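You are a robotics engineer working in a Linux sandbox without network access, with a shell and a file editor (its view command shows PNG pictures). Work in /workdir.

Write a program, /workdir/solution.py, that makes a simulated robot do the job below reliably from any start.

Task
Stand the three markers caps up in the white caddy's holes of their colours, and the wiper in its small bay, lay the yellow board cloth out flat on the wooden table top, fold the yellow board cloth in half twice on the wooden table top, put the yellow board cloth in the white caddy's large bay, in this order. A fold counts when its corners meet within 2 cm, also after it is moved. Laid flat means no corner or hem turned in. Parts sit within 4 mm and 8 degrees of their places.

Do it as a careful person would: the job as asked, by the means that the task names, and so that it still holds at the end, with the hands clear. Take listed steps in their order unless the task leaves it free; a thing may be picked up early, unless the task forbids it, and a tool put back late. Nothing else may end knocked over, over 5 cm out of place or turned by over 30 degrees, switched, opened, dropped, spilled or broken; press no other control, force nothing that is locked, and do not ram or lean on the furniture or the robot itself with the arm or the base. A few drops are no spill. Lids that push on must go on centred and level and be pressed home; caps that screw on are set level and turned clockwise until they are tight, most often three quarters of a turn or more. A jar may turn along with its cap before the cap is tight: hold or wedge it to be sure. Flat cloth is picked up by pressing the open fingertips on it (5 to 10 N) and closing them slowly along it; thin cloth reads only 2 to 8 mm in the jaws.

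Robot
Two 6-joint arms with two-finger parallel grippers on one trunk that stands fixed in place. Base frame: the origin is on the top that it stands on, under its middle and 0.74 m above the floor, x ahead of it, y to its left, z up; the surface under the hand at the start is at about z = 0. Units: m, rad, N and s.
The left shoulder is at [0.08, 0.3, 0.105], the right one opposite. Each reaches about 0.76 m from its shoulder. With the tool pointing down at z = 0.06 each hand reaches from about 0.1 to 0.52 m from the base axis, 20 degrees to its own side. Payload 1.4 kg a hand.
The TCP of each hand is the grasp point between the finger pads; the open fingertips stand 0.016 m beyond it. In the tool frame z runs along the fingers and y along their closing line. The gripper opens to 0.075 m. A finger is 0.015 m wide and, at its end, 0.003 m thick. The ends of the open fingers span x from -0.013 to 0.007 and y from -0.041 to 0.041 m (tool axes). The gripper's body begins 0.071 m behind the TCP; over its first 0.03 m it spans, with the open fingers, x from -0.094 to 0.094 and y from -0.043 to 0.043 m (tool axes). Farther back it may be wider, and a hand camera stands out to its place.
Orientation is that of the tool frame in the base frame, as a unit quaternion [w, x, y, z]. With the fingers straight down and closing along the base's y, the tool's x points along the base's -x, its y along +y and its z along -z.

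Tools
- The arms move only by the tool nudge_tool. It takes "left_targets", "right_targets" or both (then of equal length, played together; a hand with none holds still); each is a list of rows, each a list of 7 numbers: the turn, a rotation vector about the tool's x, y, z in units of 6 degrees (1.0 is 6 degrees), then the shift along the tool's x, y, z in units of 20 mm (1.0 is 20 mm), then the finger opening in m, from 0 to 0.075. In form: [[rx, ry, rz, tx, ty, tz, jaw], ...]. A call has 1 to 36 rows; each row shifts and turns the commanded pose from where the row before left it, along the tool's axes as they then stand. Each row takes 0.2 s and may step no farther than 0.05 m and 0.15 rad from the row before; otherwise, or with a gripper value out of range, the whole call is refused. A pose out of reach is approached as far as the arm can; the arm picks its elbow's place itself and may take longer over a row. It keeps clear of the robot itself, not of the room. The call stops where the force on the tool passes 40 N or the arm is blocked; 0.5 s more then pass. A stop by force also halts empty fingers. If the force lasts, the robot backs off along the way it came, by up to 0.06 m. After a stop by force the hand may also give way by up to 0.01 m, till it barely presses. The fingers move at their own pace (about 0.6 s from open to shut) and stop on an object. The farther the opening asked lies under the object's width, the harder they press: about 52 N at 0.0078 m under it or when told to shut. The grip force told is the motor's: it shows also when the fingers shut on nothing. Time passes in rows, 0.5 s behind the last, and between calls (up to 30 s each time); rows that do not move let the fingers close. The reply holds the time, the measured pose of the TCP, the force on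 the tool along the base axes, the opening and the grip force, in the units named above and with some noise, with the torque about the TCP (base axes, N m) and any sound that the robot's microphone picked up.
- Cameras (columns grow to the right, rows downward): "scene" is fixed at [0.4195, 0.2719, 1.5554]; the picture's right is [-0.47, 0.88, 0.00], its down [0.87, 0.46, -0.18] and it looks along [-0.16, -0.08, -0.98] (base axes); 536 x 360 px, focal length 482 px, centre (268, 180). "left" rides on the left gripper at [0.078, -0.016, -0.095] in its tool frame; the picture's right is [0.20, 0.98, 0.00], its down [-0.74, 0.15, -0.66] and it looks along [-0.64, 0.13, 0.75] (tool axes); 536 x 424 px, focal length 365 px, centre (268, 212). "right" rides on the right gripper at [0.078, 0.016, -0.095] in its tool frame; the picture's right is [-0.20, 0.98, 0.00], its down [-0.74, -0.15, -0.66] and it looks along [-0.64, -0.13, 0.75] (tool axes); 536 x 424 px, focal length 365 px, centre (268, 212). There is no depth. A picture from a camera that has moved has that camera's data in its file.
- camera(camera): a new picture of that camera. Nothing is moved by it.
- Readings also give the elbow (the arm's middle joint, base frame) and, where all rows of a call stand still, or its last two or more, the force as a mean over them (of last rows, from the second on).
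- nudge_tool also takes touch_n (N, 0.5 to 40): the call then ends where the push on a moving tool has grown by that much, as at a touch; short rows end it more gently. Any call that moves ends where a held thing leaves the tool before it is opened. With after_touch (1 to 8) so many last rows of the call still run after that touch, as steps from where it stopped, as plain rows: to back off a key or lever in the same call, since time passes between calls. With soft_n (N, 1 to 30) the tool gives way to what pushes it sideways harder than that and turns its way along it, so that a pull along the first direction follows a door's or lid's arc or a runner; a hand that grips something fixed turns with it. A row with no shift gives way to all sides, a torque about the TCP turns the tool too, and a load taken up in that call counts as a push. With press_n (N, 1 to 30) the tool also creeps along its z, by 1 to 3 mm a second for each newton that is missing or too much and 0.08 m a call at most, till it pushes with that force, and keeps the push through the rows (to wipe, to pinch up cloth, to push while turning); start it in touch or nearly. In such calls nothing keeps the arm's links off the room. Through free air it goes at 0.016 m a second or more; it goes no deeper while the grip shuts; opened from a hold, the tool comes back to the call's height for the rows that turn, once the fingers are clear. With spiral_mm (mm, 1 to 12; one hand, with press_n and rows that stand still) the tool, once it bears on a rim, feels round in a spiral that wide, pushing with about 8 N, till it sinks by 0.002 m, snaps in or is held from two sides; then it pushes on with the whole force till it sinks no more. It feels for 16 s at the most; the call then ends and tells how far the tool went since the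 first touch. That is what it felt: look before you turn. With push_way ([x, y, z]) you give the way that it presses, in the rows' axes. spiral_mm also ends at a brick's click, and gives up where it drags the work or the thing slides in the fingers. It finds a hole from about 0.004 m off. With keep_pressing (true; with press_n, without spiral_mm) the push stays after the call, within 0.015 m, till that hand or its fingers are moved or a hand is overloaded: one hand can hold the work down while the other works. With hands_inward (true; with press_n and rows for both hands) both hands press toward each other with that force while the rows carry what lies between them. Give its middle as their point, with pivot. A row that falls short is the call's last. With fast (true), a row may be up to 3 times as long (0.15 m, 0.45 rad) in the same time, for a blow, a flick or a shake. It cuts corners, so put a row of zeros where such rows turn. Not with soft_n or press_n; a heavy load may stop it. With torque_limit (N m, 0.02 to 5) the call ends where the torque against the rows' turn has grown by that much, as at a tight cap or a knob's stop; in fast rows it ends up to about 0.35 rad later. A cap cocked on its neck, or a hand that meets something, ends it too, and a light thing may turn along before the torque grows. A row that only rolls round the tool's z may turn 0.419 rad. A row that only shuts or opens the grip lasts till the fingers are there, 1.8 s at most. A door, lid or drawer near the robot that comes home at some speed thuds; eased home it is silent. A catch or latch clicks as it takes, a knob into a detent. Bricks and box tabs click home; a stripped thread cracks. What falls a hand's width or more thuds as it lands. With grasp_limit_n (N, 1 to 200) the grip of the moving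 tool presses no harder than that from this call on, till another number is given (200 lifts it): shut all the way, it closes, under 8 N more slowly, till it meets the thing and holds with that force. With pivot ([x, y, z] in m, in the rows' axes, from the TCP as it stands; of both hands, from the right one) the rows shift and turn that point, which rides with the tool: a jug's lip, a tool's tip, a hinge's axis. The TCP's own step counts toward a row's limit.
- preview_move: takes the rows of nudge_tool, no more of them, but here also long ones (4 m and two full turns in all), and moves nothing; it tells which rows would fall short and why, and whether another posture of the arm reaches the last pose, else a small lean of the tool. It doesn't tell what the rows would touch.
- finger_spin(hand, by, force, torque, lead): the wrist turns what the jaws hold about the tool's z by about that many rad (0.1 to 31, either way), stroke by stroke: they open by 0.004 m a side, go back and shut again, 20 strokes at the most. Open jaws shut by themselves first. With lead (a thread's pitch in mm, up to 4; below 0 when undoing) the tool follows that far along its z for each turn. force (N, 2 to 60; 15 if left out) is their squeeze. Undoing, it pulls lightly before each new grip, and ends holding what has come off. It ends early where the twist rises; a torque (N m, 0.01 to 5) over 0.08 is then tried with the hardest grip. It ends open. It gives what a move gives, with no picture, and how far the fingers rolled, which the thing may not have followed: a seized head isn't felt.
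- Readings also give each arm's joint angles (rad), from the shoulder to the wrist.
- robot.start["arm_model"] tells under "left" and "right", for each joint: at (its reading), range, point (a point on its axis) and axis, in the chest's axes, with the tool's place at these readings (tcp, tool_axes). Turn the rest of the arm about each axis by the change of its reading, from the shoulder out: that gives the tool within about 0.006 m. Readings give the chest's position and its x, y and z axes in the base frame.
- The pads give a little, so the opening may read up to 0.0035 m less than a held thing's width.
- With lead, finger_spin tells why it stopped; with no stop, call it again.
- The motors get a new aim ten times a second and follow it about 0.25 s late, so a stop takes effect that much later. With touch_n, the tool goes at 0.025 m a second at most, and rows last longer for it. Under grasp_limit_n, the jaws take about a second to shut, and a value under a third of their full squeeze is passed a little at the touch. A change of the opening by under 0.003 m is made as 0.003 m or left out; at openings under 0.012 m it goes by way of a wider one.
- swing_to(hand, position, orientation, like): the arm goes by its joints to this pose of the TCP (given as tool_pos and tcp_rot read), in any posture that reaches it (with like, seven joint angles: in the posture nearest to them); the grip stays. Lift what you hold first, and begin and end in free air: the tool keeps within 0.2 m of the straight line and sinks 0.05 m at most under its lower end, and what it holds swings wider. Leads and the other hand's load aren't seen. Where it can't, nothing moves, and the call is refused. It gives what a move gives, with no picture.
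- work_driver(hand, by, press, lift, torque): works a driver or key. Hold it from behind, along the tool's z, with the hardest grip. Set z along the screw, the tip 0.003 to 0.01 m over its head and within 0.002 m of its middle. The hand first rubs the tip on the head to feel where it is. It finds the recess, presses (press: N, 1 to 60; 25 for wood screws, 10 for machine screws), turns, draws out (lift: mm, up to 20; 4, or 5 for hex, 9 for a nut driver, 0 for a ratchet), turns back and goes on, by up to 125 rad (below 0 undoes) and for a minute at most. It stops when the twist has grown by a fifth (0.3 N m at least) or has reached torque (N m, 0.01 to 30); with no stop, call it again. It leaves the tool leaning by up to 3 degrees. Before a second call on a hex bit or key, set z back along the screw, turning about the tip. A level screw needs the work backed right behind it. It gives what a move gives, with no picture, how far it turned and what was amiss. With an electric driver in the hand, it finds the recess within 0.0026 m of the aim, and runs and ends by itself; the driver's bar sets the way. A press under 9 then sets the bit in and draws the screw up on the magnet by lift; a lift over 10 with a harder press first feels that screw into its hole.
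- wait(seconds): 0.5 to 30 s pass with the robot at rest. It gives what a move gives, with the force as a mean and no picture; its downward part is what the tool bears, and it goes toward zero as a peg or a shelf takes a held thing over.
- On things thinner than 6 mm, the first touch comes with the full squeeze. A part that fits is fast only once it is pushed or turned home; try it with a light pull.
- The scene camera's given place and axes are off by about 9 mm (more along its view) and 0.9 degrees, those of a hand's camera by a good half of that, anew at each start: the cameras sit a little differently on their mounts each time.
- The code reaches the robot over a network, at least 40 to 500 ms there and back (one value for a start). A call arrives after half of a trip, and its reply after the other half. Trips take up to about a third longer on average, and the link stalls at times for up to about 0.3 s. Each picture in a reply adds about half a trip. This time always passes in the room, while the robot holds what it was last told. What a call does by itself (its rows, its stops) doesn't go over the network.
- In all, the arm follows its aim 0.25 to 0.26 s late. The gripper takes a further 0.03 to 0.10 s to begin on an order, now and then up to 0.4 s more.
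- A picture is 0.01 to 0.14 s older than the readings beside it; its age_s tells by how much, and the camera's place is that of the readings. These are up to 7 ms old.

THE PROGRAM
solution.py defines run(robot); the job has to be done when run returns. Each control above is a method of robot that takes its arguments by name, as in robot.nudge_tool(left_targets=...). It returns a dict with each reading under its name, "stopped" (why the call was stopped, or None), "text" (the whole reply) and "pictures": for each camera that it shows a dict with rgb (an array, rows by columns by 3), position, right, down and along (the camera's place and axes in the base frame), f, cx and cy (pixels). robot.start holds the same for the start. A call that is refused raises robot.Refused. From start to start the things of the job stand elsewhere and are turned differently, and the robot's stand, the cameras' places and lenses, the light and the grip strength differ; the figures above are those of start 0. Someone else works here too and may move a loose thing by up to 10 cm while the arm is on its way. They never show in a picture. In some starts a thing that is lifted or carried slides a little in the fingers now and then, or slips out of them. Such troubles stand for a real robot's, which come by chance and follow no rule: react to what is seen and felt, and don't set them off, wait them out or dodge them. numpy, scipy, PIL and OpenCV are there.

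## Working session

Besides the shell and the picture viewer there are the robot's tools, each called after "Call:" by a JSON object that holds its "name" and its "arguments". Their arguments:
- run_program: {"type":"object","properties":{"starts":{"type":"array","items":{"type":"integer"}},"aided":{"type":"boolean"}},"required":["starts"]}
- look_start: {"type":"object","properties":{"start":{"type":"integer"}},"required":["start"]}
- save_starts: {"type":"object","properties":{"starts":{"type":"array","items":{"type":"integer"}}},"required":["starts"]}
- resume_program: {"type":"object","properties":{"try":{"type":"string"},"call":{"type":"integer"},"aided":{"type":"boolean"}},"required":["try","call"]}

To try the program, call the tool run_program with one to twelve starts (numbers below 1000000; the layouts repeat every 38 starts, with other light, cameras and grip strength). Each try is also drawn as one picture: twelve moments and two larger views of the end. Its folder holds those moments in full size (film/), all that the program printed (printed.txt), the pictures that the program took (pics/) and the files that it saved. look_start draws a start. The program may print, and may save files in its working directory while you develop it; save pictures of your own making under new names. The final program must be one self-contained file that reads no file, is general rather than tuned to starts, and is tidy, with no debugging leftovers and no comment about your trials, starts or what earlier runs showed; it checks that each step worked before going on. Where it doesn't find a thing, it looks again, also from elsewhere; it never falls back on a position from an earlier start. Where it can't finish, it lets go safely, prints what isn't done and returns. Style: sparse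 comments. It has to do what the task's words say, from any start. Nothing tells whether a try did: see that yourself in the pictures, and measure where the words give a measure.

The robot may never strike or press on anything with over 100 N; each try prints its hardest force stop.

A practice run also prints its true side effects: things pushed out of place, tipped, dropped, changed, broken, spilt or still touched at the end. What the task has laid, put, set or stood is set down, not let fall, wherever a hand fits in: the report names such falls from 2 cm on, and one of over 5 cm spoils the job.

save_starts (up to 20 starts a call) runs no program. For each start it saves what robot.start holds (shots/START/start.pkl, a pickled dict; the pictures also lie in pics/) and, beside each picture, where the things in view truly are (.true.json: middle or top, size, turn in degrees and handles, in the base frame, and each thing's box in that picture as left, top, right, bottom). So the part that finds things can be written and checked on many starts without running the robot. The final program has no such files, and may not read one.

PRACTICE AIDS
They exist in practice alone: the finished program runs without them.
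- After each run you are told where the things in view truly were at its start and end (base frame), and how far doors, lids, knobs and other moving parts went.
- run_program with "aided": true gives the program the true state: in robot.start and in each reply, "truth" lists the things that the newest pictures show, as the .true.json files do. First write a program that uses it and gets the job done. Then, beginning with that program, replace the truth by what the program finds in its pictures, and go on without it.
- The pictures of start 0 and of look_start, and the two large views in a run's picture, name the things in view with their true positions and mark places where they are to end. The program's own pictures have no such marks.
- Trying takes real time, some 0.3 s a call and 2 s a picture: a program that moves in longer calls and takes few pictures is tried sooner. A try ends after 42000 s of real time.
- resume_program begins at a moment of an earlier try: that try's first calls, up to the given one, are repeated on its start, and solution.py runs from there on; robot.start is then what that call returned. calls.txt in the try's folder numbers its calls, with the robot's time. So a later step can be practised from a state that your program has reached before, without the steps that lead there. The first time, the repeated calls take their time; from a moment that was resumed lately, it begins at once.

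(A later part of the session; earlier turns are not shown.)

```bash
cd /workdir; cat dev/src/a_base.py dev/src/b_motion.py
```

```text
"""Tidies markers, a wiper and a board cloth into a caddy with a two-armed robot."""
from contextlib import suppress
from copy import copy
from functools import partial
from itertools import cycle, product

import cv2
import numpy as np
from scipy import ndimage
from scipy.optimize import least_squares
from scipy.spatial.transform import Rotation

UP = np.array([0.0, 0.0, 1.0])
DOWN = np.diag([-1.0, 1.0, -1.0])
JOINTS = [0, 1, 3, 4, 5, 6]
JAW_OPEN = 0.075
TIP = 0.016
rad = np.radians


class Failed(Exception):
    """A step could not be done."""


class Setback(Failed):
    """Something went amiss that another try may mend."""


def rot(vector):
    return cv2.Rodrigues(np.array(vector, float))[0]


def rotvec(matrix):
    return Rotation.from_matrix(matrix).as_rotvec()


def nearest_rotation(matrix):
    u, _, v = np.linalg.svd(matrix)
    return u @ v


def unit(vector):
    return np.asarray(vector, float) / (np.linalg.norm(vector) + 1e-12)


def distance(a, b):
    return float(np.linalg.norm(np.subtract(a, b)))


def wrap(angle, period=2 * np.pi):
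    return (angle + period / 2) % period - period / 2


def bearing(vector):
    return float(np.arctan2(vector[1], vector[0]))


def heading(angle):
    return np.array([np.cos(angle), np.sin(angle), 0.0])


def at_height(point, z):
    return np.array([point[0], point[1], z], float)


def crossing(lines):
    """The point nearest to these lines, each a point and a way, and how far they miss it."""
    planes, start = [np.eye(3) - np.outer(way, way) for _, way in lines], lines[-1][0]
    pull = sum(plane @ (point - start) for plane, (point, _) in zip(planes, lines))
    nearest = start + np.linalg.lstsq(sum(planes), pull, rcond=1e-6)[0]
    return nearest, max(np.linalg.norm(plane @ (nearest - point)) for plane, (point, _) in zip(planes, lines))


def frame(position, axes):
    pose = np.eye(4)
    pose[:3, :3], pose[:3, 3] = axes, position
    return pose


def flat_frame(x, y, yaw, z=0.0):
    return frame([x, y, z], rot(yaw * UP))


def twist(vector):
    return frame(vector[3:6], rot(vector[:3]))


def inverse(pose):
    return frame(-pose[:3, :3].T @ pose[:3, 3], pose[:3, :3].T)


def apply(pose, points):
    return np.asarray(points, float) @ pose[:3, :3].T + pose[:3, 3]


def shifted(pose, shift):
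    return frame(pose[:3, 3] + shift, pose[:3, :3])


def blend(a, b, share):
    turn = rotvec(a[:3, :3].T @ b[:3, :3])
    return frame(a[:3, 3] + share * (b[:3, 3] - a[:3, 3]), a[:3, :3] @ rot(share * turn))


def pointing(position, yaw, lean=0.0):
    """Tool pose with the fingers down, leaning forward along yaw; the jaws close across yaw."""
    return frame(position, rot(yaw * UP) @ rot([0, -lean, 0]) @ DOWN)


class Camera:
    def __init__(self, pose, picture):
        self.pose, self.f = pose, picture["f"]
        self.centre = np.array([picture["cx"], picture["cy"]]) - 0.5
        self.position = pose[:3, 3]

    def project(self, points):
        local = (np.asarray(points, float) - self.position) @ self.pose[:3, :3]
        return local[..., :2] / np.maximum(local[..., 2:], 1e-3) * self.f + self.centre

    def rays(self, pixels):
        flat = (np.asarray(pixels, float) - self.centre) / self.f
        return np.concatenate([flat, np.ones_like(flat[..., :1])], -1) @ self.pose[:3, :3].T

    def on_plane(self, pixels, z):
        rays = self.rays(pixels)
        return self.position + rays * (z - self.position[2]) / np.minimum(rays[..., 2:], -1e-3)


def given_pose(picture):
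    axes = np.array([picture["right"], picture["down"], picture["along"]]).T
    return frame(picture["position"], nearest_rotation(axes))


class Arm:
    """Kinematics of one arm. Its offsets (six of the joints, three of the base) and its camera mount get calibrated."""

    def __init__(self, side, start):
        model, chest = start["arm_model"][side], np.array(start["chest position"])
        self.side = side
        self.at = np.array(model["at"])[JOINTS]
        self.limits = np.array(model["range"])[JOINTS]
        self.points = np.array(model["point"])[JOINTS] + chest
        self.axes = np.array([unit(a) for a in np.array(model["axis"])[JOINTS]])
        self.home = frame(model["tcp"] + chest, nearest_rotation(np.array(model["tool_axes"]).T))
        self.base = at_height(self.points[0], 0.0)
        self.offsets = np.zeros(9)
        self.jaw = start[side + "_width"]
        self.load = np.zeros((0, 3))
        self.read(start)
        self.given_mount = inverse(self.read_pose) @ given_pose(start["pictures"][side])
        self.mount = self.given_mount

    def read(self, reply):
        w, x, y, z = reply[self.side + "_tcp_rot"]
        self.read_pose = frame(reply[self.side + "_tool_pos"], Rotation.from_quat([x, y, z, w]).as_matrix())
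        self.joints = np.array(reply[self.side + "_joint angles"])[JOINTS]
        self.width, self.squeeze = reply[self.side + "_width"], reply[self.side + "_grasp_force"]

    def links(self, joints, offsets):
        pose, points, axes = frame(offsets[6:], np.eye(3)), [], []
        for point, axis, angle in zip(self.points, self.axes, joints + offsets[:6] - self.at):
            points.append(apply(pose, point))
            axes.append(pose[:3, :3] @ axis)
            turn = rot(axis * angle)
            pose = pose @ frame(point - turn @ point, turn)
        return pose @ self.home, np.array(points), np.array(axes)

    def forward(self, joints):
        """The tool's pose as it is read at these joint readings."""
        return self.links(joints, np.zeros(9))[0]

    def true_pose(self, joints):
        return self.links(joints, self.offsets)[0]

    def skeleton(self, joints):
        """Points along the links, the hand and its camera."""
        pose, points, _ = self.links(joints, self.offsets)
        bends = np.r_[points, apply(pose, [[0, 0, -0.1], [0.1, 0, -0.11], [0, 0, -0.09], [0, 0, -0.02]])]
        return np.concatenate([np.linspace(a, b, int(distance(a, b) / 0.025) + 2) for a, b in zip(bends, bends[1:])])

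    def correction(self, joints, offsets=None):
        return self.links(joints, self.offsets if offsets is None else offsets)[0] @ inverse(self.forward(joints))

    @property
    def pose(self):
        return self.correction(self.joints) @ self.read_pose

    @property
    def position(self):
        return self.pose[:3, 3]

    def solve(self, goal, seed=None, margin=0.02):
        """Joint readings that put the true tool at the goal, or None."""
        if seed is None:
            toward = bearing(goal[:3, 3] - self.base) * self.axes[0, 2]
            seed = [toward, 0.5, 1.4, 1.2, 1.57, 0.0]
        joints, sizes = np.array(seed, float), [np.inf] * 4
        for _ in range(40):
            pose, points, axes = self.links(joints, self.offsets)
            error = np.r_[goal[:3, 3] - pose[:3, 3], 0.3 * rotvec(goal[:3, :3] @ pose[:3, :3].T)]
            sizes.append(np.linalg.norm(error))
            if sizes[-1] < 1e-4:
                return joints
            if sizes[-1] > 0.9 * sizes[-5]:
                break
            jacobian = np.c_[np.cross(axes, pose[:3, 3] - points), 0.3 * axes].T
            step = np.linalg.solve(jacobian.T @ jacobian + 2e-5 * np.eye(6), jacobian.T @ error)
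            step *= min(1.0, 0.5 / np.abs(step).max())
            joints = np.clip(joints + step, self.limits[:, 0] + margin, self.limits[:, 1] - margin)
        return None

    def within_reach(self, goal, seed=None, margin=0.05):
        """The goal, leaning away from the arm's base (or back) by as little as it takes to reach it."""
        across = np.cross(unit(at_height(goal[:3, 3], 0.0) - self.base), UP)
        for lean in rad([0, 4, 8, 12, 16, 20, -8, 25, 30, -16, 36, 42, 50, 60, 70]):
            pose = frame(goal[:3, 3], rot(across * lean) @ goal[:3, :3])
            if self.solve(pose, seed, margin) is not None:
                return pose
        raise Setback(f"the {self.side} hand cannot reach {np.round(goal[:3, 3], 2)}")

    def trace(self, poses, joints):
        """Joint readings along straight lines through the poses."""
        route, count = [], 4 if len(poses) < 5 else 1
        for a, b in zip(poses, poses[1:]):
            for k in range(count):
                joints = self.solve(blend(a, b, (k + 1) / count), joints, margin=-0.03)
                if joints is None:
                    raise Setback(f"the {self.side} hand cannot reach {np.round(b[:3, 3], 2)}")
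                route.append(joints)
        return route


CLUTTER_TOP, ARM_GAP = 0.095, 0.125
PARK = {"left": rad(45), "right": rad(5)}
HAND_POINTS = np.array([(x, y * side, z) for side in (-1, 1) for x, y, z in (
    (0, 0.04, TIP), (-0.094, 0.043, -0.071), (0.1, 0.043, -0.071), (0.11, 0.03, -0.11), (-0.04, 0.04, -0.18))])


def as_rows(poses, jaws):
    steps = [inverse(a) @ b for a, b in zip(poses, poses[1:])]
    return [np.r_[rotvec(step[:3, :3]) / rad(6), step[:3, 3] / 0.02, min(jaw, JAW_OPEN)].tolist() for step, jaw in zip(steps, jaws)]


class Body:
    """Moves the arms through true poses and keeps their readings."""

    def __init__(self, robot):
        self.robot = robot
        self.left, self.right = Arm("left", robot.start), Arm("right", robot.start)
        self.reply = robot.start
        self.posts = []

    def call(self, tool, **arguments):
        reply = getattr(self.robot, tool)(**arguments)
        if "clock" in reply:
            self.reply = reply
            self.left.read(reply)
            self.right.read(reply)
        return reply

    def play(self, paths, openings=None, **options):
        """Runs paths of read poses, one row a pose. Returns why it stopped early, or None."""
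        rows = {}
        for arm, path in paths.items():
            jaws = [arm.jaw] * len(path) if openings is None else arm.jaw * np.array(openings)
            rows[arm.side + "_targets"], arm.jaw = as_rows([arm.read_pose] + path, jaws), jaws[-1]
        for first in range(0, len(next(iter(rows.values()))), 36):
            stopped = self.call("nudge_tool", **{k: v[first:first + 36] for k, v in rows.items()}, **options)["stopped"]
            if stopped:
                return stopped
        return None

    def follow(self, routes, speed, spin=0.66, **options):
        """Runs equally long lists of joint readings together, in rows that start and end softly."""
        curves = {arm: [arm.read_pose] + [arm.forward(joints) for joints in route] for arm, route in routes.items()}
        cost = np.max([[max(distance(a[:3, 3], b[:3, 3]) / speed, np.linalg.norm(rotvec(a[:3, :3].T @ b[:3, :3])) / spin, 1e-6)
                        for a, b in zip(curve, curve[1:])] for curve in curves.values()], 0)
        times = np.r_[0, np.cumsum(cost)]
        count = int(np.ceil(times[-1] / 0.2))
        weights = np.ones(count + 1 if count > 1 else 1)
        weights[[0, -1]] = 0.5
        marks = np.interp(np.cumsum(weights) / weights.sum() * times[-1], times, np.arange(len(times)))
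        indices = np.minimum(marks.astype(int), len(cost) - 1)
        stopped = self.play({arm: [blend(curve[i], curve[i + 1], m - i) for i, m in zip(indices, marks)]
                             for arm, curve in curves.items()}, **options)
        if not stopped and max(distance(arm.read_pose[:3, 3], curve[-1][:3, 3]) for arm, curve in curves.items()) > 0.035:
            return "the arm fell short"
        return stopped

    def glide(self, routes, speed=0.15, **options):
        """Straight lines through the true poses of each arm's route."""
        return self.follow({arm: arm.trace([arm.pose] + route, arm.joints) for arm, route in routes.items()}, speed, **options)

    def go(self, arm, *route, speed=0.15, **options):
        return self.glide({arm: list(route)}, speed, **options)

    def allows(self, arm, route):
        """Whether the hand can follow the route, with room to spare toward its base."""
        route = [shifted(pose, 0.008 * unit(arm.base - at_height(pose[:3, 3], 0))) for pose in route]
        try:
            poses = [arm.forward(joints) for joints in arm.trace([arm.pose] + route, arm.joints)]
        except Setback:
            return False
        rows = as_rows([arm.read_pose] + poses, [arm.jaw] * len(poses))
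        return "short" not in self.robot.preview_move(**{arm.side + "_targets": rows})["text"]

    def miss(self, arm, goal):
        """How far, seen from above, the load or else the TCP is from where the goal would have it."""
        points = arm.load if len(arm.load) else np.zeros((1, 3))
        return np.linalg.norm((apply(arm.pose, points) - apply(goal, points))[:, :2], axis=1).max()

    def settle(self, arm, goal, tolerance=0.001, tries=4):
        """Friction holds each joint back, but by the same amount whenever it comes from the same side."""
        route = arm.trace([arm.pose, goal, shifted(goal, -0.01 * UP)], arm.joints)
        joints, side = route[3], np.sign(route[-1] - route[3])
        if np.abs(joints - arm.joints).max() > 0.06:
            self.follow({arm: route[:3] + [joints - 0.02 * side]}, 0.1)
        for _ in range(tries):
            self.play({arm: [arm.forward(joints - back * side) for back in (0.018, 0.018, 0.011, 0.005, 0)]})
            if self.miss(arm, goal) < tolerance and abs(arm.position[2] - goal[2, 3]) < 0.003:
                break

    def grip(self, jaws, rows=1, **options):
        for arm, jaw in jaws.items():
            arm.jaw = jaw
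        return self.play({arm: [arm.read_pose] * rows for arm in jaws}, **options)

    def gap(self, left, right):
        """The distance between the arms at these joint readings."""
        return np.linalg.norm(self.left.skeleton(left)[:, None] - self.right.skeleton(right), axis=2).min()

    def headroom(self, arm, joints):
        """How far the hand and its load are above whatever may stand on the table."""
        points = apply(arm.true_pose(joints), np.r_[HAND_POINTS, arm.load])
        tops = np.full(len(points), CLUTTER_TOP)
        for post in self.posts:
            tops = np.maximum(tops, post[2] + np.minimum(0.015, 0.15 - 1.4 * np.linalg.norm(points[:, :2] - post[:2], axis=1)))
        return float((points[:, 2] - tops).min())

    def rise(self, arm, joints):
        """Joint readings on the way straight up from these ones until the hand is clear."""
        route, start = [joints], arm.true_pose(joints)
        for height in np.arange(0.015, 0.2, 0.015):
            if self.headroom(arm, route[-1]) > 0:
                break
            pose = arm.within_reach(shifted(start, UP * height), route[-1], margin=0.0)
            route.append(arm.solve(pose, route[-1], margin=0.0))
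        return route

    def passage(self, arm, start, goal):
        """Joint readings that lead up from the start, over everything and down to the goal."""
        up, down = self.rise(arm, start), self.rise(arm, goal)[::-1]
        shares = np.linspace(0, 1, 21)[1:-1, None]
        for hump in np.arange(0, 0.8, 0.05):
            over = up[-1] + shares * (down[0] - up[-1]) - hump * np.sin(np.pi * shares) * np.eye(6)[1]
            if min(self.headroom(arm, joints) for joints in over) > -0.005:
                break
        return up[1:] + list(over) + down

    def rehearse(self, legs):
        """The routes for these goals in turn, and how near they bring the arms to each other."""
        now, plan, gaps = {arm: arm.joints for arm in (self.left, self.right)}, [], []
        for leg in legs:
            routes = {arm: self.passage(arm, now[arm], goal) for arm, goal in leg.items()}
            longest = max(map(len, routes.values()))
            plan.append({arm: route + route[-1:] * (longest - len(route)) for arm, route in routes.items()})
            for k in range(longest):
                now.update({arm: route[k] for arm, route in plan[-1].items()})
                gaps.append(self.gap(*now.values()))
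        return min(gaps), plan

    def parking(self, arm):
        return arm.solve(pointing(arm.base + 0.2 * heading(PARK[arm.side]) + 0.14 * UP, PARK[arm.side], 0.2))

    def travel(self, goals, speed=0.22):
        """Takes each arm to a pose or to joint readings, from free air to free air. An empty hand gives way."""
        goals = {arm: goal if np.ndim(goal) == 1 else arm.solve(goal) for arm, goal in goals.items()}
        if any(goal is None for goal in goals.values()):
            raise Setback("a place is out of reach")
        singly = [{arm: goal} for arm, goal in goals.items()]
        orders = [[goals]] + [singly, singly[::-1]] * (len(goals) > 1)
        orders += [[{arm: self.parking(arm)}] + sorted(singly, key=lambda leg: arm in leg)
                   for arm in (self.right, self.left) if arm.jaw > 0 and list(goals) != [arm]]
        for _ in range(3):
            plans = []
            for legs in orders:
                plans.append(self.rehearse(legs))
                if plans[-1][0] > min(ARM_GAP, self.gap(self.left.joints, self.right.joints) - 0.005):
                    break
            stopped = None
            for routes in max(plans, key=lambda plan: plan[0])[1]:
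                stopped = stopped or self.follow(routes, speed)
            if not stopped:
                return
        raise Setback(f"an arm was stopped on its way: {stopped}")

    def park(self, *arms):
        for arm in arms:
            arm.jaw = JAW_OPEN
        self.travel({arm: self.parking(arm) for arm in arms})
```

```bash
cd /workdir; cat dev/src/c_vision.py dev/src/h_outline.py dev/src/f_bench.py
```

```text
WOOD = np.array([0.17, 0.0, -0.31])
COLOURS = ("red", "green", "blue")
FINGERTIP = np.array([0.0055, 0.0016, 0.0165])
FINGER_FACES = (
    [(0.006, 0, 0.017), (0.006, 0.0035, 0.017), (0.006, 0.0075, -0.01), (0.005, 0.026, -0.047), (0.008, 0.027, -0.085),
     (0.008, 0, -0.085)],
    [(0.006, 0, 0.017), (-0.006, 0, 0.015), (-0.0215, 0, -0.002), (-0.043, 0, -0.038), (-0.045, 0, -0.07),
     (0.008, 0, -0.085)])


def sample(image, pixels, outside=0.0):
    flat = np.ascontiguousarray(pixels, np.float32).reshape(-1, pixels.shape[-2], 2)
    values = cv2.remap(image, flat, None, cv2.INTER_LINEAR, borderValue=(outside,) * 4)
    return values.reshape(pixels.shape[:-1] + image.shape[2:])


def finger_points(points, width, sign):
    return (np.array(points, float) + [0, width / 2, 0]) * [1, sign, 1]


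class View:
    """A picture, the pose that it was taken from, and its colours relative to white."""

    def __init__(self, picture, arm=None, cast=None):
        self.picture, self.arm = picture, arm
        self.grey = cv2.GaussianBlur(picture["rgb"].astype(np.float32), (0, 0), 0.6)
        self.log = np.log(self.grey + 4) - np.float32(0 if cast is None else cast)
        self.clear = np.ones(self.grey.shape[:2], np.float32)
        self.measured = given_pose(picture) if arm is None else None
        if arm is not None:
            self.joints, self.width = arm.joints, arm.width
            self.read_pose = given_pose(picture) @ inverse(arm.given_mount)
            self.mask_fingers()

    def mask_fingers(self):
        fingers = np.zeros(self.clear.shape, np.uint8)
        for sign in (-1, 1):
            for face in FINGER_FACES:
                outline = self.tool_camera.project(finger_points(face, self.width, sign))
                cv2.fillPoly(fingers, [np.round(outline).astype(np.int32)], 1)
        fingers[int(self.tool_camera.project([0.022, 0.0, -0.071])[1]):] = 1
        self.clear = np.float32(1 - cv2.dilate(fingers, np.ones((7, 7), np.uint8)))

    def hide(self, points, radius):
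        """Marks as out of sight what lies behind balls around these points."""
        camera = self.camera
        for point in points:
            depth = (point - camera.position) @ camera.pose[:3, 2]
            if depth > radius + 0.005:
                cv2.circle(self.clear, np.round(camera.project(point)).astype(int).tolist(), int(radius * camera.f / depth), 0, -1)

    def without(self, colour):
        """This view with all that has the colour marked as out of sight."""
        view = copy(self)
        view.clear = self.clear * (cv2.dilate(self.likeness(colour), np.ones((9, 9), np.uint8)) < 0.5)
        return view

    @property
    def tool_camera(self):
        return Camera(self.arm.mount, self.picture)

    @property
    def camera(self):
        if self.measured is not None:
            return Camera(self.measured, self.picture)
        return Camera(self.arm.correction(self.joints) @ self.read_pose @ self.arm.mount, self.picture)

    def likeness(self, colour):
        """From 0 to 1 for each pixel; 0.5 is the colour's border."""
        a, b = self.log[..., 0] - self.log[..., 1], self.log[..., 2] - self.log[..., 1]
        margin = {
            "red": lambda: np.minimum(a + 0.7 * b, a - b) - 0.3,
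            "green": lambda: -a - np.maximum(b, 0) * 1.5 - 0.22,
            "blue": lambda: b - np.maximum(a, 0) - 0.25,
            "orange": lambda: np.minimum(a - 0.37, -b - 0.25),
            "yellow": lambda: -b - 1.2 * np.maximum(np.abs(a - 0.14) - 0.08, 0) - 0.55,
            "yellowish": lambda: np.minimum(2 * a - b - 0.4, -b - 0.2),
            "wood": lambda: 0.17 - np.hypot(a - WOOD[0], b - WOOD[2]),
            "white": lambda: 0.16 - np.hypot(a, b),
        }[colour]()
        return np.float32(np.clip(0.5 + 2.5 * margin, 0, 1))

    def blobs(self, colour, z, smallest, largest):
        """Outlines, on the plane at height z, of the patches of a colour with an area in this range."""
        mask = np.uint8(self.likeness(colour) * self.clear > 0.5)
        mask = cv2.morphologyEx(mask, cv2.MORPH_CLOSE, np.ones((3, 3), np.uint8))
        camera, found = self.camera, []
        for contour in cv2.findContours(mask, cv2.RETR_EXTERNAL, cv2.CHAIN_APPROX_NONE)[0]:
            if len(contour) >= 6:
                blob = Blob(contour[:, 0], camera, z)
                blob.cut = bool(sample(self.clear, blob.pixels[:, None] + [[2, 0], [-2, 0], [0, 2], [0, -2]]).min() < 0.5)
                if smallest < blob.area < largest:
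                    found.append(blob)
        return found


def find_fingertip(brightness, expected):
    """The pixel of the dark finger's tip near the expected one, or None."""
    x, y = np.round(expected).astype(int)
    if y < 50 or not 50 < x < brightness.shape[1] - 50:
        return None
    window = cv2.resize(brightness[y - 50:y + 70, x - 50:x + 50], None, fx=4, fy=4)
    dark, light = np.percentile(window, 3), np.median(window[:60])
    labels = ndimage.label(window < 0.6 * dark + 0.4 * light)[0]
    if light < 1.6 * dark or not labels[-1].any():
        return None
    rows, columns = np.nonzero(labels == np.bincount(labels[-1])[1:].argmax() + 1)
    top = columns[rows < rows.min() + 12]
    if rows.min() < 8 or np.ptp(top) > 56 or np.ptp(columns[rows < rows.min() + 60]) > 110:
        return None
    return np.array([(top.mean() + 0.5) / 4 + x - 50.5, rows.min() / 4 + y - 50.5])


class Blob:
    def __init__(self, pixels, camera, z):
        self.pixels, self.cut = pixels, False
        self.outline = camera.on_plane(pixels, z)
        moments = cv2.moments(np.float32(self.outline[:, :2] * 1000))
        total = max(moments["m00"], 1e-6)
        self.area = total * 1e-6
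        self.centre = np.array([moments["m10"] / total / 1000, moments["m01"] / total / 1000, z])
        self.axis = 0.5 * np.arctan2(2 * moments["mu11"], moments["mu20"] - moments["mu02"])


class Plan:
    """A grid on the table, for top views."""

    def __init__(self, x_range, y_range, step):
        self.step, self.origin = step, np.array([x_range[0], y_range[0]])
        self.x, self.y = np.meshgrid(np.arange(*x_range, step), np.arange(*y_range, step))

    def draw(self, view, image, z=0.0, outside=0.0):
        return sample(image, view.camera.project(np.stack([self.x, self.y, np.full_like(self.x, z)], -1)), outside)

    def to_table(self, cells):
        return np.asarray(cells, float) * self.step + self.origin

    def to_cells(self, points):
        return (np.asarray(points, float)[..., :2] - self.origin) / self.step


def colour_cast(views):
    """What light and camera add to the log colours, taken from the table's wood."""
    plan = Plan((0.1, 0.45), (-0.1, 0.55), 0.005)
    logs = np.concatenate([plan.draw(v, np.log(v.grey + 4))[plan.draw(v, v.clear) > 0.99] for v in views])
    chroma = logs - logs[:, 1:2]
    typical = np.median(chroma, 0)
    for _ in range(5):
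        typical = np.median(chroma[np.linalg.norm(chroma - typical, axis=1) < 0.15], 0)
    return typical - WOOD


def match_edges(view, image, camera, points, tangents, reach):
    """For each model point in sight, the strongest edge within reach pixels along its normal."""
    pixels = camera.project(points)
    along = camera.project(points + 1e-3 * tangents) - pixels
    along /= np.linalg.norm(along, axis=1, keepdims=True) + 1e-9
    normals = along[:, ::-1] * [-1, 1]
    steps = np.arange(-reach - 1, reach + 1.01, 0.5)
    lines = pixels[:, None] + normals[:, None] * steps[None, :, None]
    profiles = sum(sample(image, lines + k * along[:, None]) for k in (-2, 0, 2)).reshape(*lines.shape[:2], -1) / 3
    slope = np.linalg.norm(profiles[:, 2:] - profiles[:, :-2], axis=2)
    left, middle, right = slope[:, :-2], slope[:, 1:-1], slope[:, 2:]
    steps = steps[2:-2]
    usable = sample(view.clear, lines) > 0.99
    score = middle * np.exp(-0.5 * (steps / reach) ** 2) * (middle >= left) * (middle > right)
    score *= usable[:, :-4] & usable[:, 4:]
    best = np.arange(len(points)), score.argmax(1)
    offset = steps[best[1]] + 0.25 * (left - right)[best] / np.minimum((left - 2 * middle + right)[best], -1e-6)
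    in_sight = usable[:, len(steps) // 2 + 2]
    good = in_sight & (score[best] > 0.035)
    return good, pixels + normals * offset[:, None], normals, int(in_sight.sum())


class Fit:
    """A thing's pose fitted to edges in pictures. spread is how far its six freedoms (turns, then shifts,
    in the axes of pivot) may be from the guess; model(eye) gives the edges that are seen from eye."""

    def __init__(self, sights, model, guess, spread, stages, pivot=None):
        pivot = guess if pivot is None else pivot
        spread, rest = np.array(spread, float), inverse(pivot) @ guess
        state = np.zeros(6)
        self.pose, self.share, self.count, self.covariance = guess, 0.0, 0, np.diag(spread ** 2)
        for colour, reach in stages:
            matches, total = [], 0
            for view, camera in sights:
                points, tangents = model(apply(inverse(self.pose), camera.position))
                image = view.log if colour is None else view.likeness(colour)
                good, pixels, normals, seen = match_edges(view, image, camera, apply(self.pose, points),
                                                          tangents @ self.pose[:3, :3].T, reach)
                matches.append((camera, points[good], pixels[good], normals[good]))
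                total += seen
            if sum(len(m[1]) for m in matches) < 10:
                self.share, self.count = 0.0, 0
                return

            def misses(x):
                pose = pivot @ twist(x * spread) @ rest
                return np.concatenate([((c.project(apply(pose, p)) - u) * n).sum(1) for c, p, u, n in matches])

            scale = reach / 4
            for _ in range(5):
                miss = misses(state)
                weight = 1 / (1 + (miss / scale) ** 2) / (2 * scale) ** 2
                jacobian = np.array([misses(state + 1e-3 * e) - miss for e in np.eye(6)]).T / 1e-3
                normal = jacobian.T * weight @ jacobian + np.eye(6)
                state = state - np.linalg.solve(normal, jacobian.T * weight @ miss + state)
            self.pose = pivot @ twist(state * spread) @ rest
            self.count = int((np.abs(misses(state)) < 0.9).sum())
            self.share = self.count / max(total, 1)
            self.covariance = np.linalg.inv(normal) * np.outer(spread, spread)


def segments(pairs, spacing):
    points, tangents = [], []
    for a, b in np.array(pairs, float):
        count = max(2, int(distance(a, b) / spacing))
        points.append(a + (b - a) * (np.arange(count)[:, None] + 1) / (count + 1))
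        tangents.append(np.tile(unit(b - a), (count, 1)))
    return np.concatenate(points), np.concatenate(tangents)


def arc(centre, radius, first, second, angles):
    cos, sin = np.cos(angles)[:, None], np.sin(angles)[:, None]
    return centre + radius * (cos * first + sin * second), cos * second - sin * first


def joined(parts):
    return tuple(np.concatenate(column) for column in zip(*parts))


CLOTH_SIDE = 0.295
TABLE = Plan((-0.05, 0.65), (-0.3, 0.9), 0.002)


def top_view(views, colours, z):
    """How like the colours each cell of the table is, and how far off the nearest camera that saw it was."""
    total, weights = 0, 1e-9
    for view in views:
        eye = view.camera.position
        weight = (TABLE.draw(view, view.clear, z) > 0.99) / ((TABLE.x - eye[0]) ** 2 + (TABLE.y - eye[1]) ** 2 + eye[2] ** 2) ** 4
        total = total + weight * TABLE.draw(view, np.max([view.likeness(colour) for colour in colours], 0), z)
        weights = weights + weight
    return total / weights, np.float32(weights ** -0.125)


class Corner:
    """A corner of the cloth's outline: its tip, the ways along its edges and into it, and where these edges would meet."""

    def __init__(self, tip, lines):
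        self.tip, self.edges, self.apex = tip, [way for _, way in lines], crossing(lines)[0]
        self.inward = unit(sum(self.edges))
        self.is_square = abs(self.edges[0] @ self.edges[1]) < 0.35


class Outline:
    """The cloth's outline on the table, pieced together from views."""

    def __init__(self, views, z=0.002):
        yellow, ranges = top_view(views, ["yellow"], z)
        self.mask = cv2.morphologyEx(np.uint8(yellow > 0.5), cv2.MORPH_OPEN, np.ones((3, 3), np.uint8))
        contours = cv2.findContours(cv2.morphologyEx(self.mask, cv2.MORPH_CLOSE, np.ones((7, 7), np.uint8)),
                                    cv2.RETR_EXTERNAL, cv2.CHAIN_APPROX_NONE)[0]
        cells = max(contours, key=cv2.contourArea)[:, 0] if contours else np.zeros((1, 2), np.int32)
        self.share = cv2.contourArea(cells) * (TABLE.step / CLOTH_SIDE) ** 2
        self.found = self.share > 0.015
        cells = ndimage.gaussian_filter1d(cells.astype(float), 1.0, axis=0, mode="wrap")
        closed = np.r_[cells, cells[:1]]
        lengths = np.r_[0, np.cumsum(np.linalg.norm(np.diff(closed, axis=0), axis=1))]
        cells = np.stack([np.interp(np.arange(0, lengths[-1] + 1e-6, 1.0), lengths, column) for column in closed.T], 1)
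        self.points = np.c_[TABLE.to_table(cells), np.zeros(len(cells))]
        self.ranges = sample(cv2.dilate(ranges, np.ones((5, 5), np.uint8)), cells, 10.0)
        self.seen = self.ranges < 2

    def stretch(self, index, steps):
        return (index + steps) % len(self.points)

    def inward(self, index):
        behind, ahead = self.points[self.stretch(index, np.array([-12, 12]))]
        return unit(np.cross(ahead - behind, UP))

    def corner(self, index, steps=range(3, 20)):
        lines = []
        for sign in (-1, 1):
            points = self.points[self.stretch(index, sign * np.array(steps))]
            way = np.linalg.svd(points - points.mean(0), full_matrices=False)[2][0]
            lines.append((points.mean(0), way * np.sign(way @ (points[-1] - points[0]))))
        return Corner(self.points[index], lines)

    def tip(self, way):
        """The corner that reaches farthest this way, or None if it is not in sight."""
        index = int(np.argmax(self.points @ way))
        return self.corner(index) if self.found and self.seen[self.stretch(index, np.arange(-4, 5))].all() else None

    def apex(self, way):
        """The exact place of the square corner that reaches farthest this way, or None."""
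        index = int(np.argmax(self.points @ way))
        corner = self.corner(index, range(5, 28))
        return corner.apex if self.found and corner.is_square and self.seen[self.stretch(index, np.arange(-28, 29))].all() else None

    def edge(self, near, inward, radius=0.03):
        """Where the outline crosses the line that runs inward through this point, or None."""
        offsets = self.points[self.seen] - at_height(near, 0)
        along = offsets[(np.abs(offsets @ np.cross(UP, inward)) < 0.012) & (np.abs(offsets @ inward) < radius)] @ inward
        return at_height(near, 0) + inward * np.median(along) if self.found and len(along) > 2 else None

    def left_behind(self, before, way):
        """How much is still covered of the first 3 cm that the cloth covered before, seen along this way."""
        first = TABLE.x * way[0] + TABLE.y * way[1] < (before.points @ way).min() + 0.03
        return np.sum(first * before.mask * self.mask) * TABLE.step ** 2

    def quad(self, ahead):
        """The four outermost corners, for sides that run about along and across this way."""
        angle = rad(cv2.minAreaRect(np.float32(self.points[:, :2] * 1000))[2])
        ahead = heading(bearing(ahead) + wrap(angle - bearing(ahead), np.pi / 2))
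        return Quad(self, [int(np.argmax(self.points @ (x * ahead + y * np.cross(UP, ahead))))
                           for x, y in ((-1, 1), (-1, -1), (1, -1), (1, 1))])


def cloth_middle(view):
    outline = Outline([view])
    return outline.points.mean(0) if outline.share > 0.06 else None


class Quad:
    """Corners: near left, near right, far right, far left. Side k runs from corner k to the next one."""

    def __init__(self, outline, indices):
        self.share, self.corners = outline.share, outline.points[indices]
        self.middle = self.corners.mean(0)
        self.blunts = np.array([distance(outline.corner(index, range(12, 36)).apex, outline.points[index]) for index in indices])
        sides = np.roll(self.corners, -1, 0) - self.corners
        self.lengths = np.linalg.norm(sides, axis=1)
        self.along = sides / (self.lengths[:, None] + 1e-9)
        self.inward = np.cross(UP, self.along)
        self.ahead = unit(self.inward[0] - self.inward[2])
        self.skews = np.abs(np.arcsin((self.along * np.roll(self.along, 1, 0)).sum(1).clip(-1, 1)))
        depths = np.abs(((outline.points[:, None] - self.corners) * self.inward).sum(2))
        self.dents = np.array([depths[depths.argmin(1) == k, k].max(initial=0) for k in range(4)])

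    def on_side(self, k, inset):
        """The point of side k that is this far from its first corner or, below zero, from its second one."""
        return self.corners[(k + (inset < 0)) % 4] + self.along[k] * inset

    def measures(self, depth, width, slack, dent):
        """Whether it is a rectangle of this size."""
        return (np.abs(self.lengths - [width, depth, width, depth]).max() < slack and self.dents.max() < dent
                and self.skews.max() < rad(10))


# Joint readings from which each hand's camera sees the caddy; the first joint counts from the caddy's bearing.
CADDY_POSTURES = {
    "left": [[0.73, -0.28, 2.33, 0.67, 2.73, -1.47], [0.47, 0.12, 1.74, 1.36, 2.15, -0.2], [-0.19, 0.3, 1.36, 1.33, 1.48, -1.36],
             [-0.17, 0.5, 1.17, 1.39, 1.71, 0.68], [-0.88, 0.28, 1.67, 1.16, 0.63, 0.23], [-0.83, -0.28, 1.95, 0.83, 1.03, 1.76]],
    "right": [[-0.06, 0.61, 0.97, 0.6, 2.06, -1.83], [-0.27, 0.55, 1.16, 0.51, 1.42, -1.84], [-0.25, 0.5, 1.45, -0.07, 1.54, -1.91],
              [-0.34, 0.85, 1.15, -0.04, 0.47, 1.53]]}


class Bench:
    """Finds the things on the table."""

    def __init__(self, robot):
        self.body = Body(robot)
        self.left, self.right = self.body.left, self.body.right
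        self.casts, self.views = {}, []
        self.caddy, self.hole_colours = None, None

    def look(self, arm=None):
        name = "scene" if arm is None else arm.side
        picture = self.body.call("camera", camera=name)["pictures"][name]
        if name not in self.casts:
            self.casts[name] = colour_cast([View(picture, arm)])
        view = View(picture, arm, self.casts[name])
        self.views = [view] + self.views[:9]
        return view

    def look_over(self, arm, point, yaw=None, back=0.04):
        yaw = bearing(point - arm.base) if yaw is None else yaw
        out = at_height(point, 0) - back * heading(yaw) - arm.base
        place = arm.base + unit(out) * max(np.linalg.norm(out), 0.13) + 0.125 * UP
        self.body.travel({arm: arm.within_reach(pointing(place, yaw))})
        return self.look(arm)

    def search(self, name, spot, colours):
        """What spot finds in the newest views or in new ones of the whole table. Patches of its colours are looked at first."""
        arm, views, visited = self.left, list(self.views), [UP]
        places = [arm.base + reach * heading(rad(angle))
                  for reach, angles in ((0.3, (-15, 20, 55, -50, 85)), (0.18, (70, 10, -50)), (0.4, (-55, -25, 5, 35, 65))) for angle in angles]
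        for _ in range(24):
            for view in views:
                found = spot(view)
                if found is not None:
                    return found
            clues = [blob.centre for view in views for colour in colours for blob in view.blobs(colour, 0.012, 2.5e-4, 6e-3)]
            places = [clue for clue in clues if 0.12 < distance(clue, arm.base) < 0.5 and clue[1] > 0 and not self.is_placed(clue)] + places
            places = [place for place in places if min(distance(place, other) for other in visited) > 0.035]
            if not places:
                break
            visited.append(places[0])
            arm.jaw = JAW_OPEN
            views = [self.look_over(arm, places[0], back=0.075), self.look()]
        raise Failed(f"the {name} was not found")

    def is_placed(self, point):
        return self.caddy is not None and on_holes(self.caddy, point)

    def survey(self):
        """Finds the caddy and calibrates both arms on it."""
        for _ in range(3):
            self.body.park(self.right)
            self.views = []
            first = self.look_over(self.left, self.left.base + 0.3 * heading(rad(-35)))
            self.look()
            rough, self.hole_colours = self.search("caddy", rough_caddy, ["green"])
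            calibration = Calibration([self.left, self.right], rough)
            views = self.circle_caddy(calibration, first)
            views += self.circle_caddy(calibration, self.look_over(self.right, self.right.base + 0.42 * heading(rad(65))))
            self.body.park(self.right)
            calibration.solve()
            calibration.sightings, calibration.rings = [], []
            for view in views:
                calibration.add_edges(view)
            if np.sum(calibration.solve() < 2.5) >= len(views) - 1:
                self.caddy = calibration.caddy
                return
        raise Failed("the caddy could not be measured")

    def circle_caddy(self, calibration, first):
        arm, views = first.arm, []
        calibration.add_fingers(first)
        calibration.solve()
        for posture in CADDY_POSTURES[arm.side]:
            self.body.travel({arm: posture + np.eye(6)[0] * bearing(calibration.caddy[:3, 3] - arm.base) * arm.axes[0, 2]})
            views.append(self.look(arm))
            calibration.add_fingers(views[-1])
            calibration.add_rings(views[-1], self.hole_colours)
            calibration.solve()
            calibration.add_edges(views[-1], search=len(views) < 3)
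        return views

    def caddy_in(self, view):
        """The caddy's pose as this view sees it, or None."""
        view = view.without("orange").without("yellow")
        fit = fit_caddy(view, self.caddy, spread=CALIBRATED)
        if fit.share < 0.55:
            guess = caddy_at_rings(view, self.caddy, self.hole_colours)
            others = [fit_caddy(view, guess, spread=CALIBRATED), fit_caddy(view, guess, search=True)]
            fit = max(zip([fit] + others, (0.05, 0.05, -0.1)), key=lambda pair: pair[0].share + pair[1])[0]
        if fit.share < 0.42 or fit.count < 30:
            return None
        if distance(fit.pose[:3, 3], self.caddy[:3, 3]) > 0.008:
            self.caddy = flat_frame(*fit.pose[:2, 3], bearing(fit.pose[:3, 0]))
        return fit.pose
```

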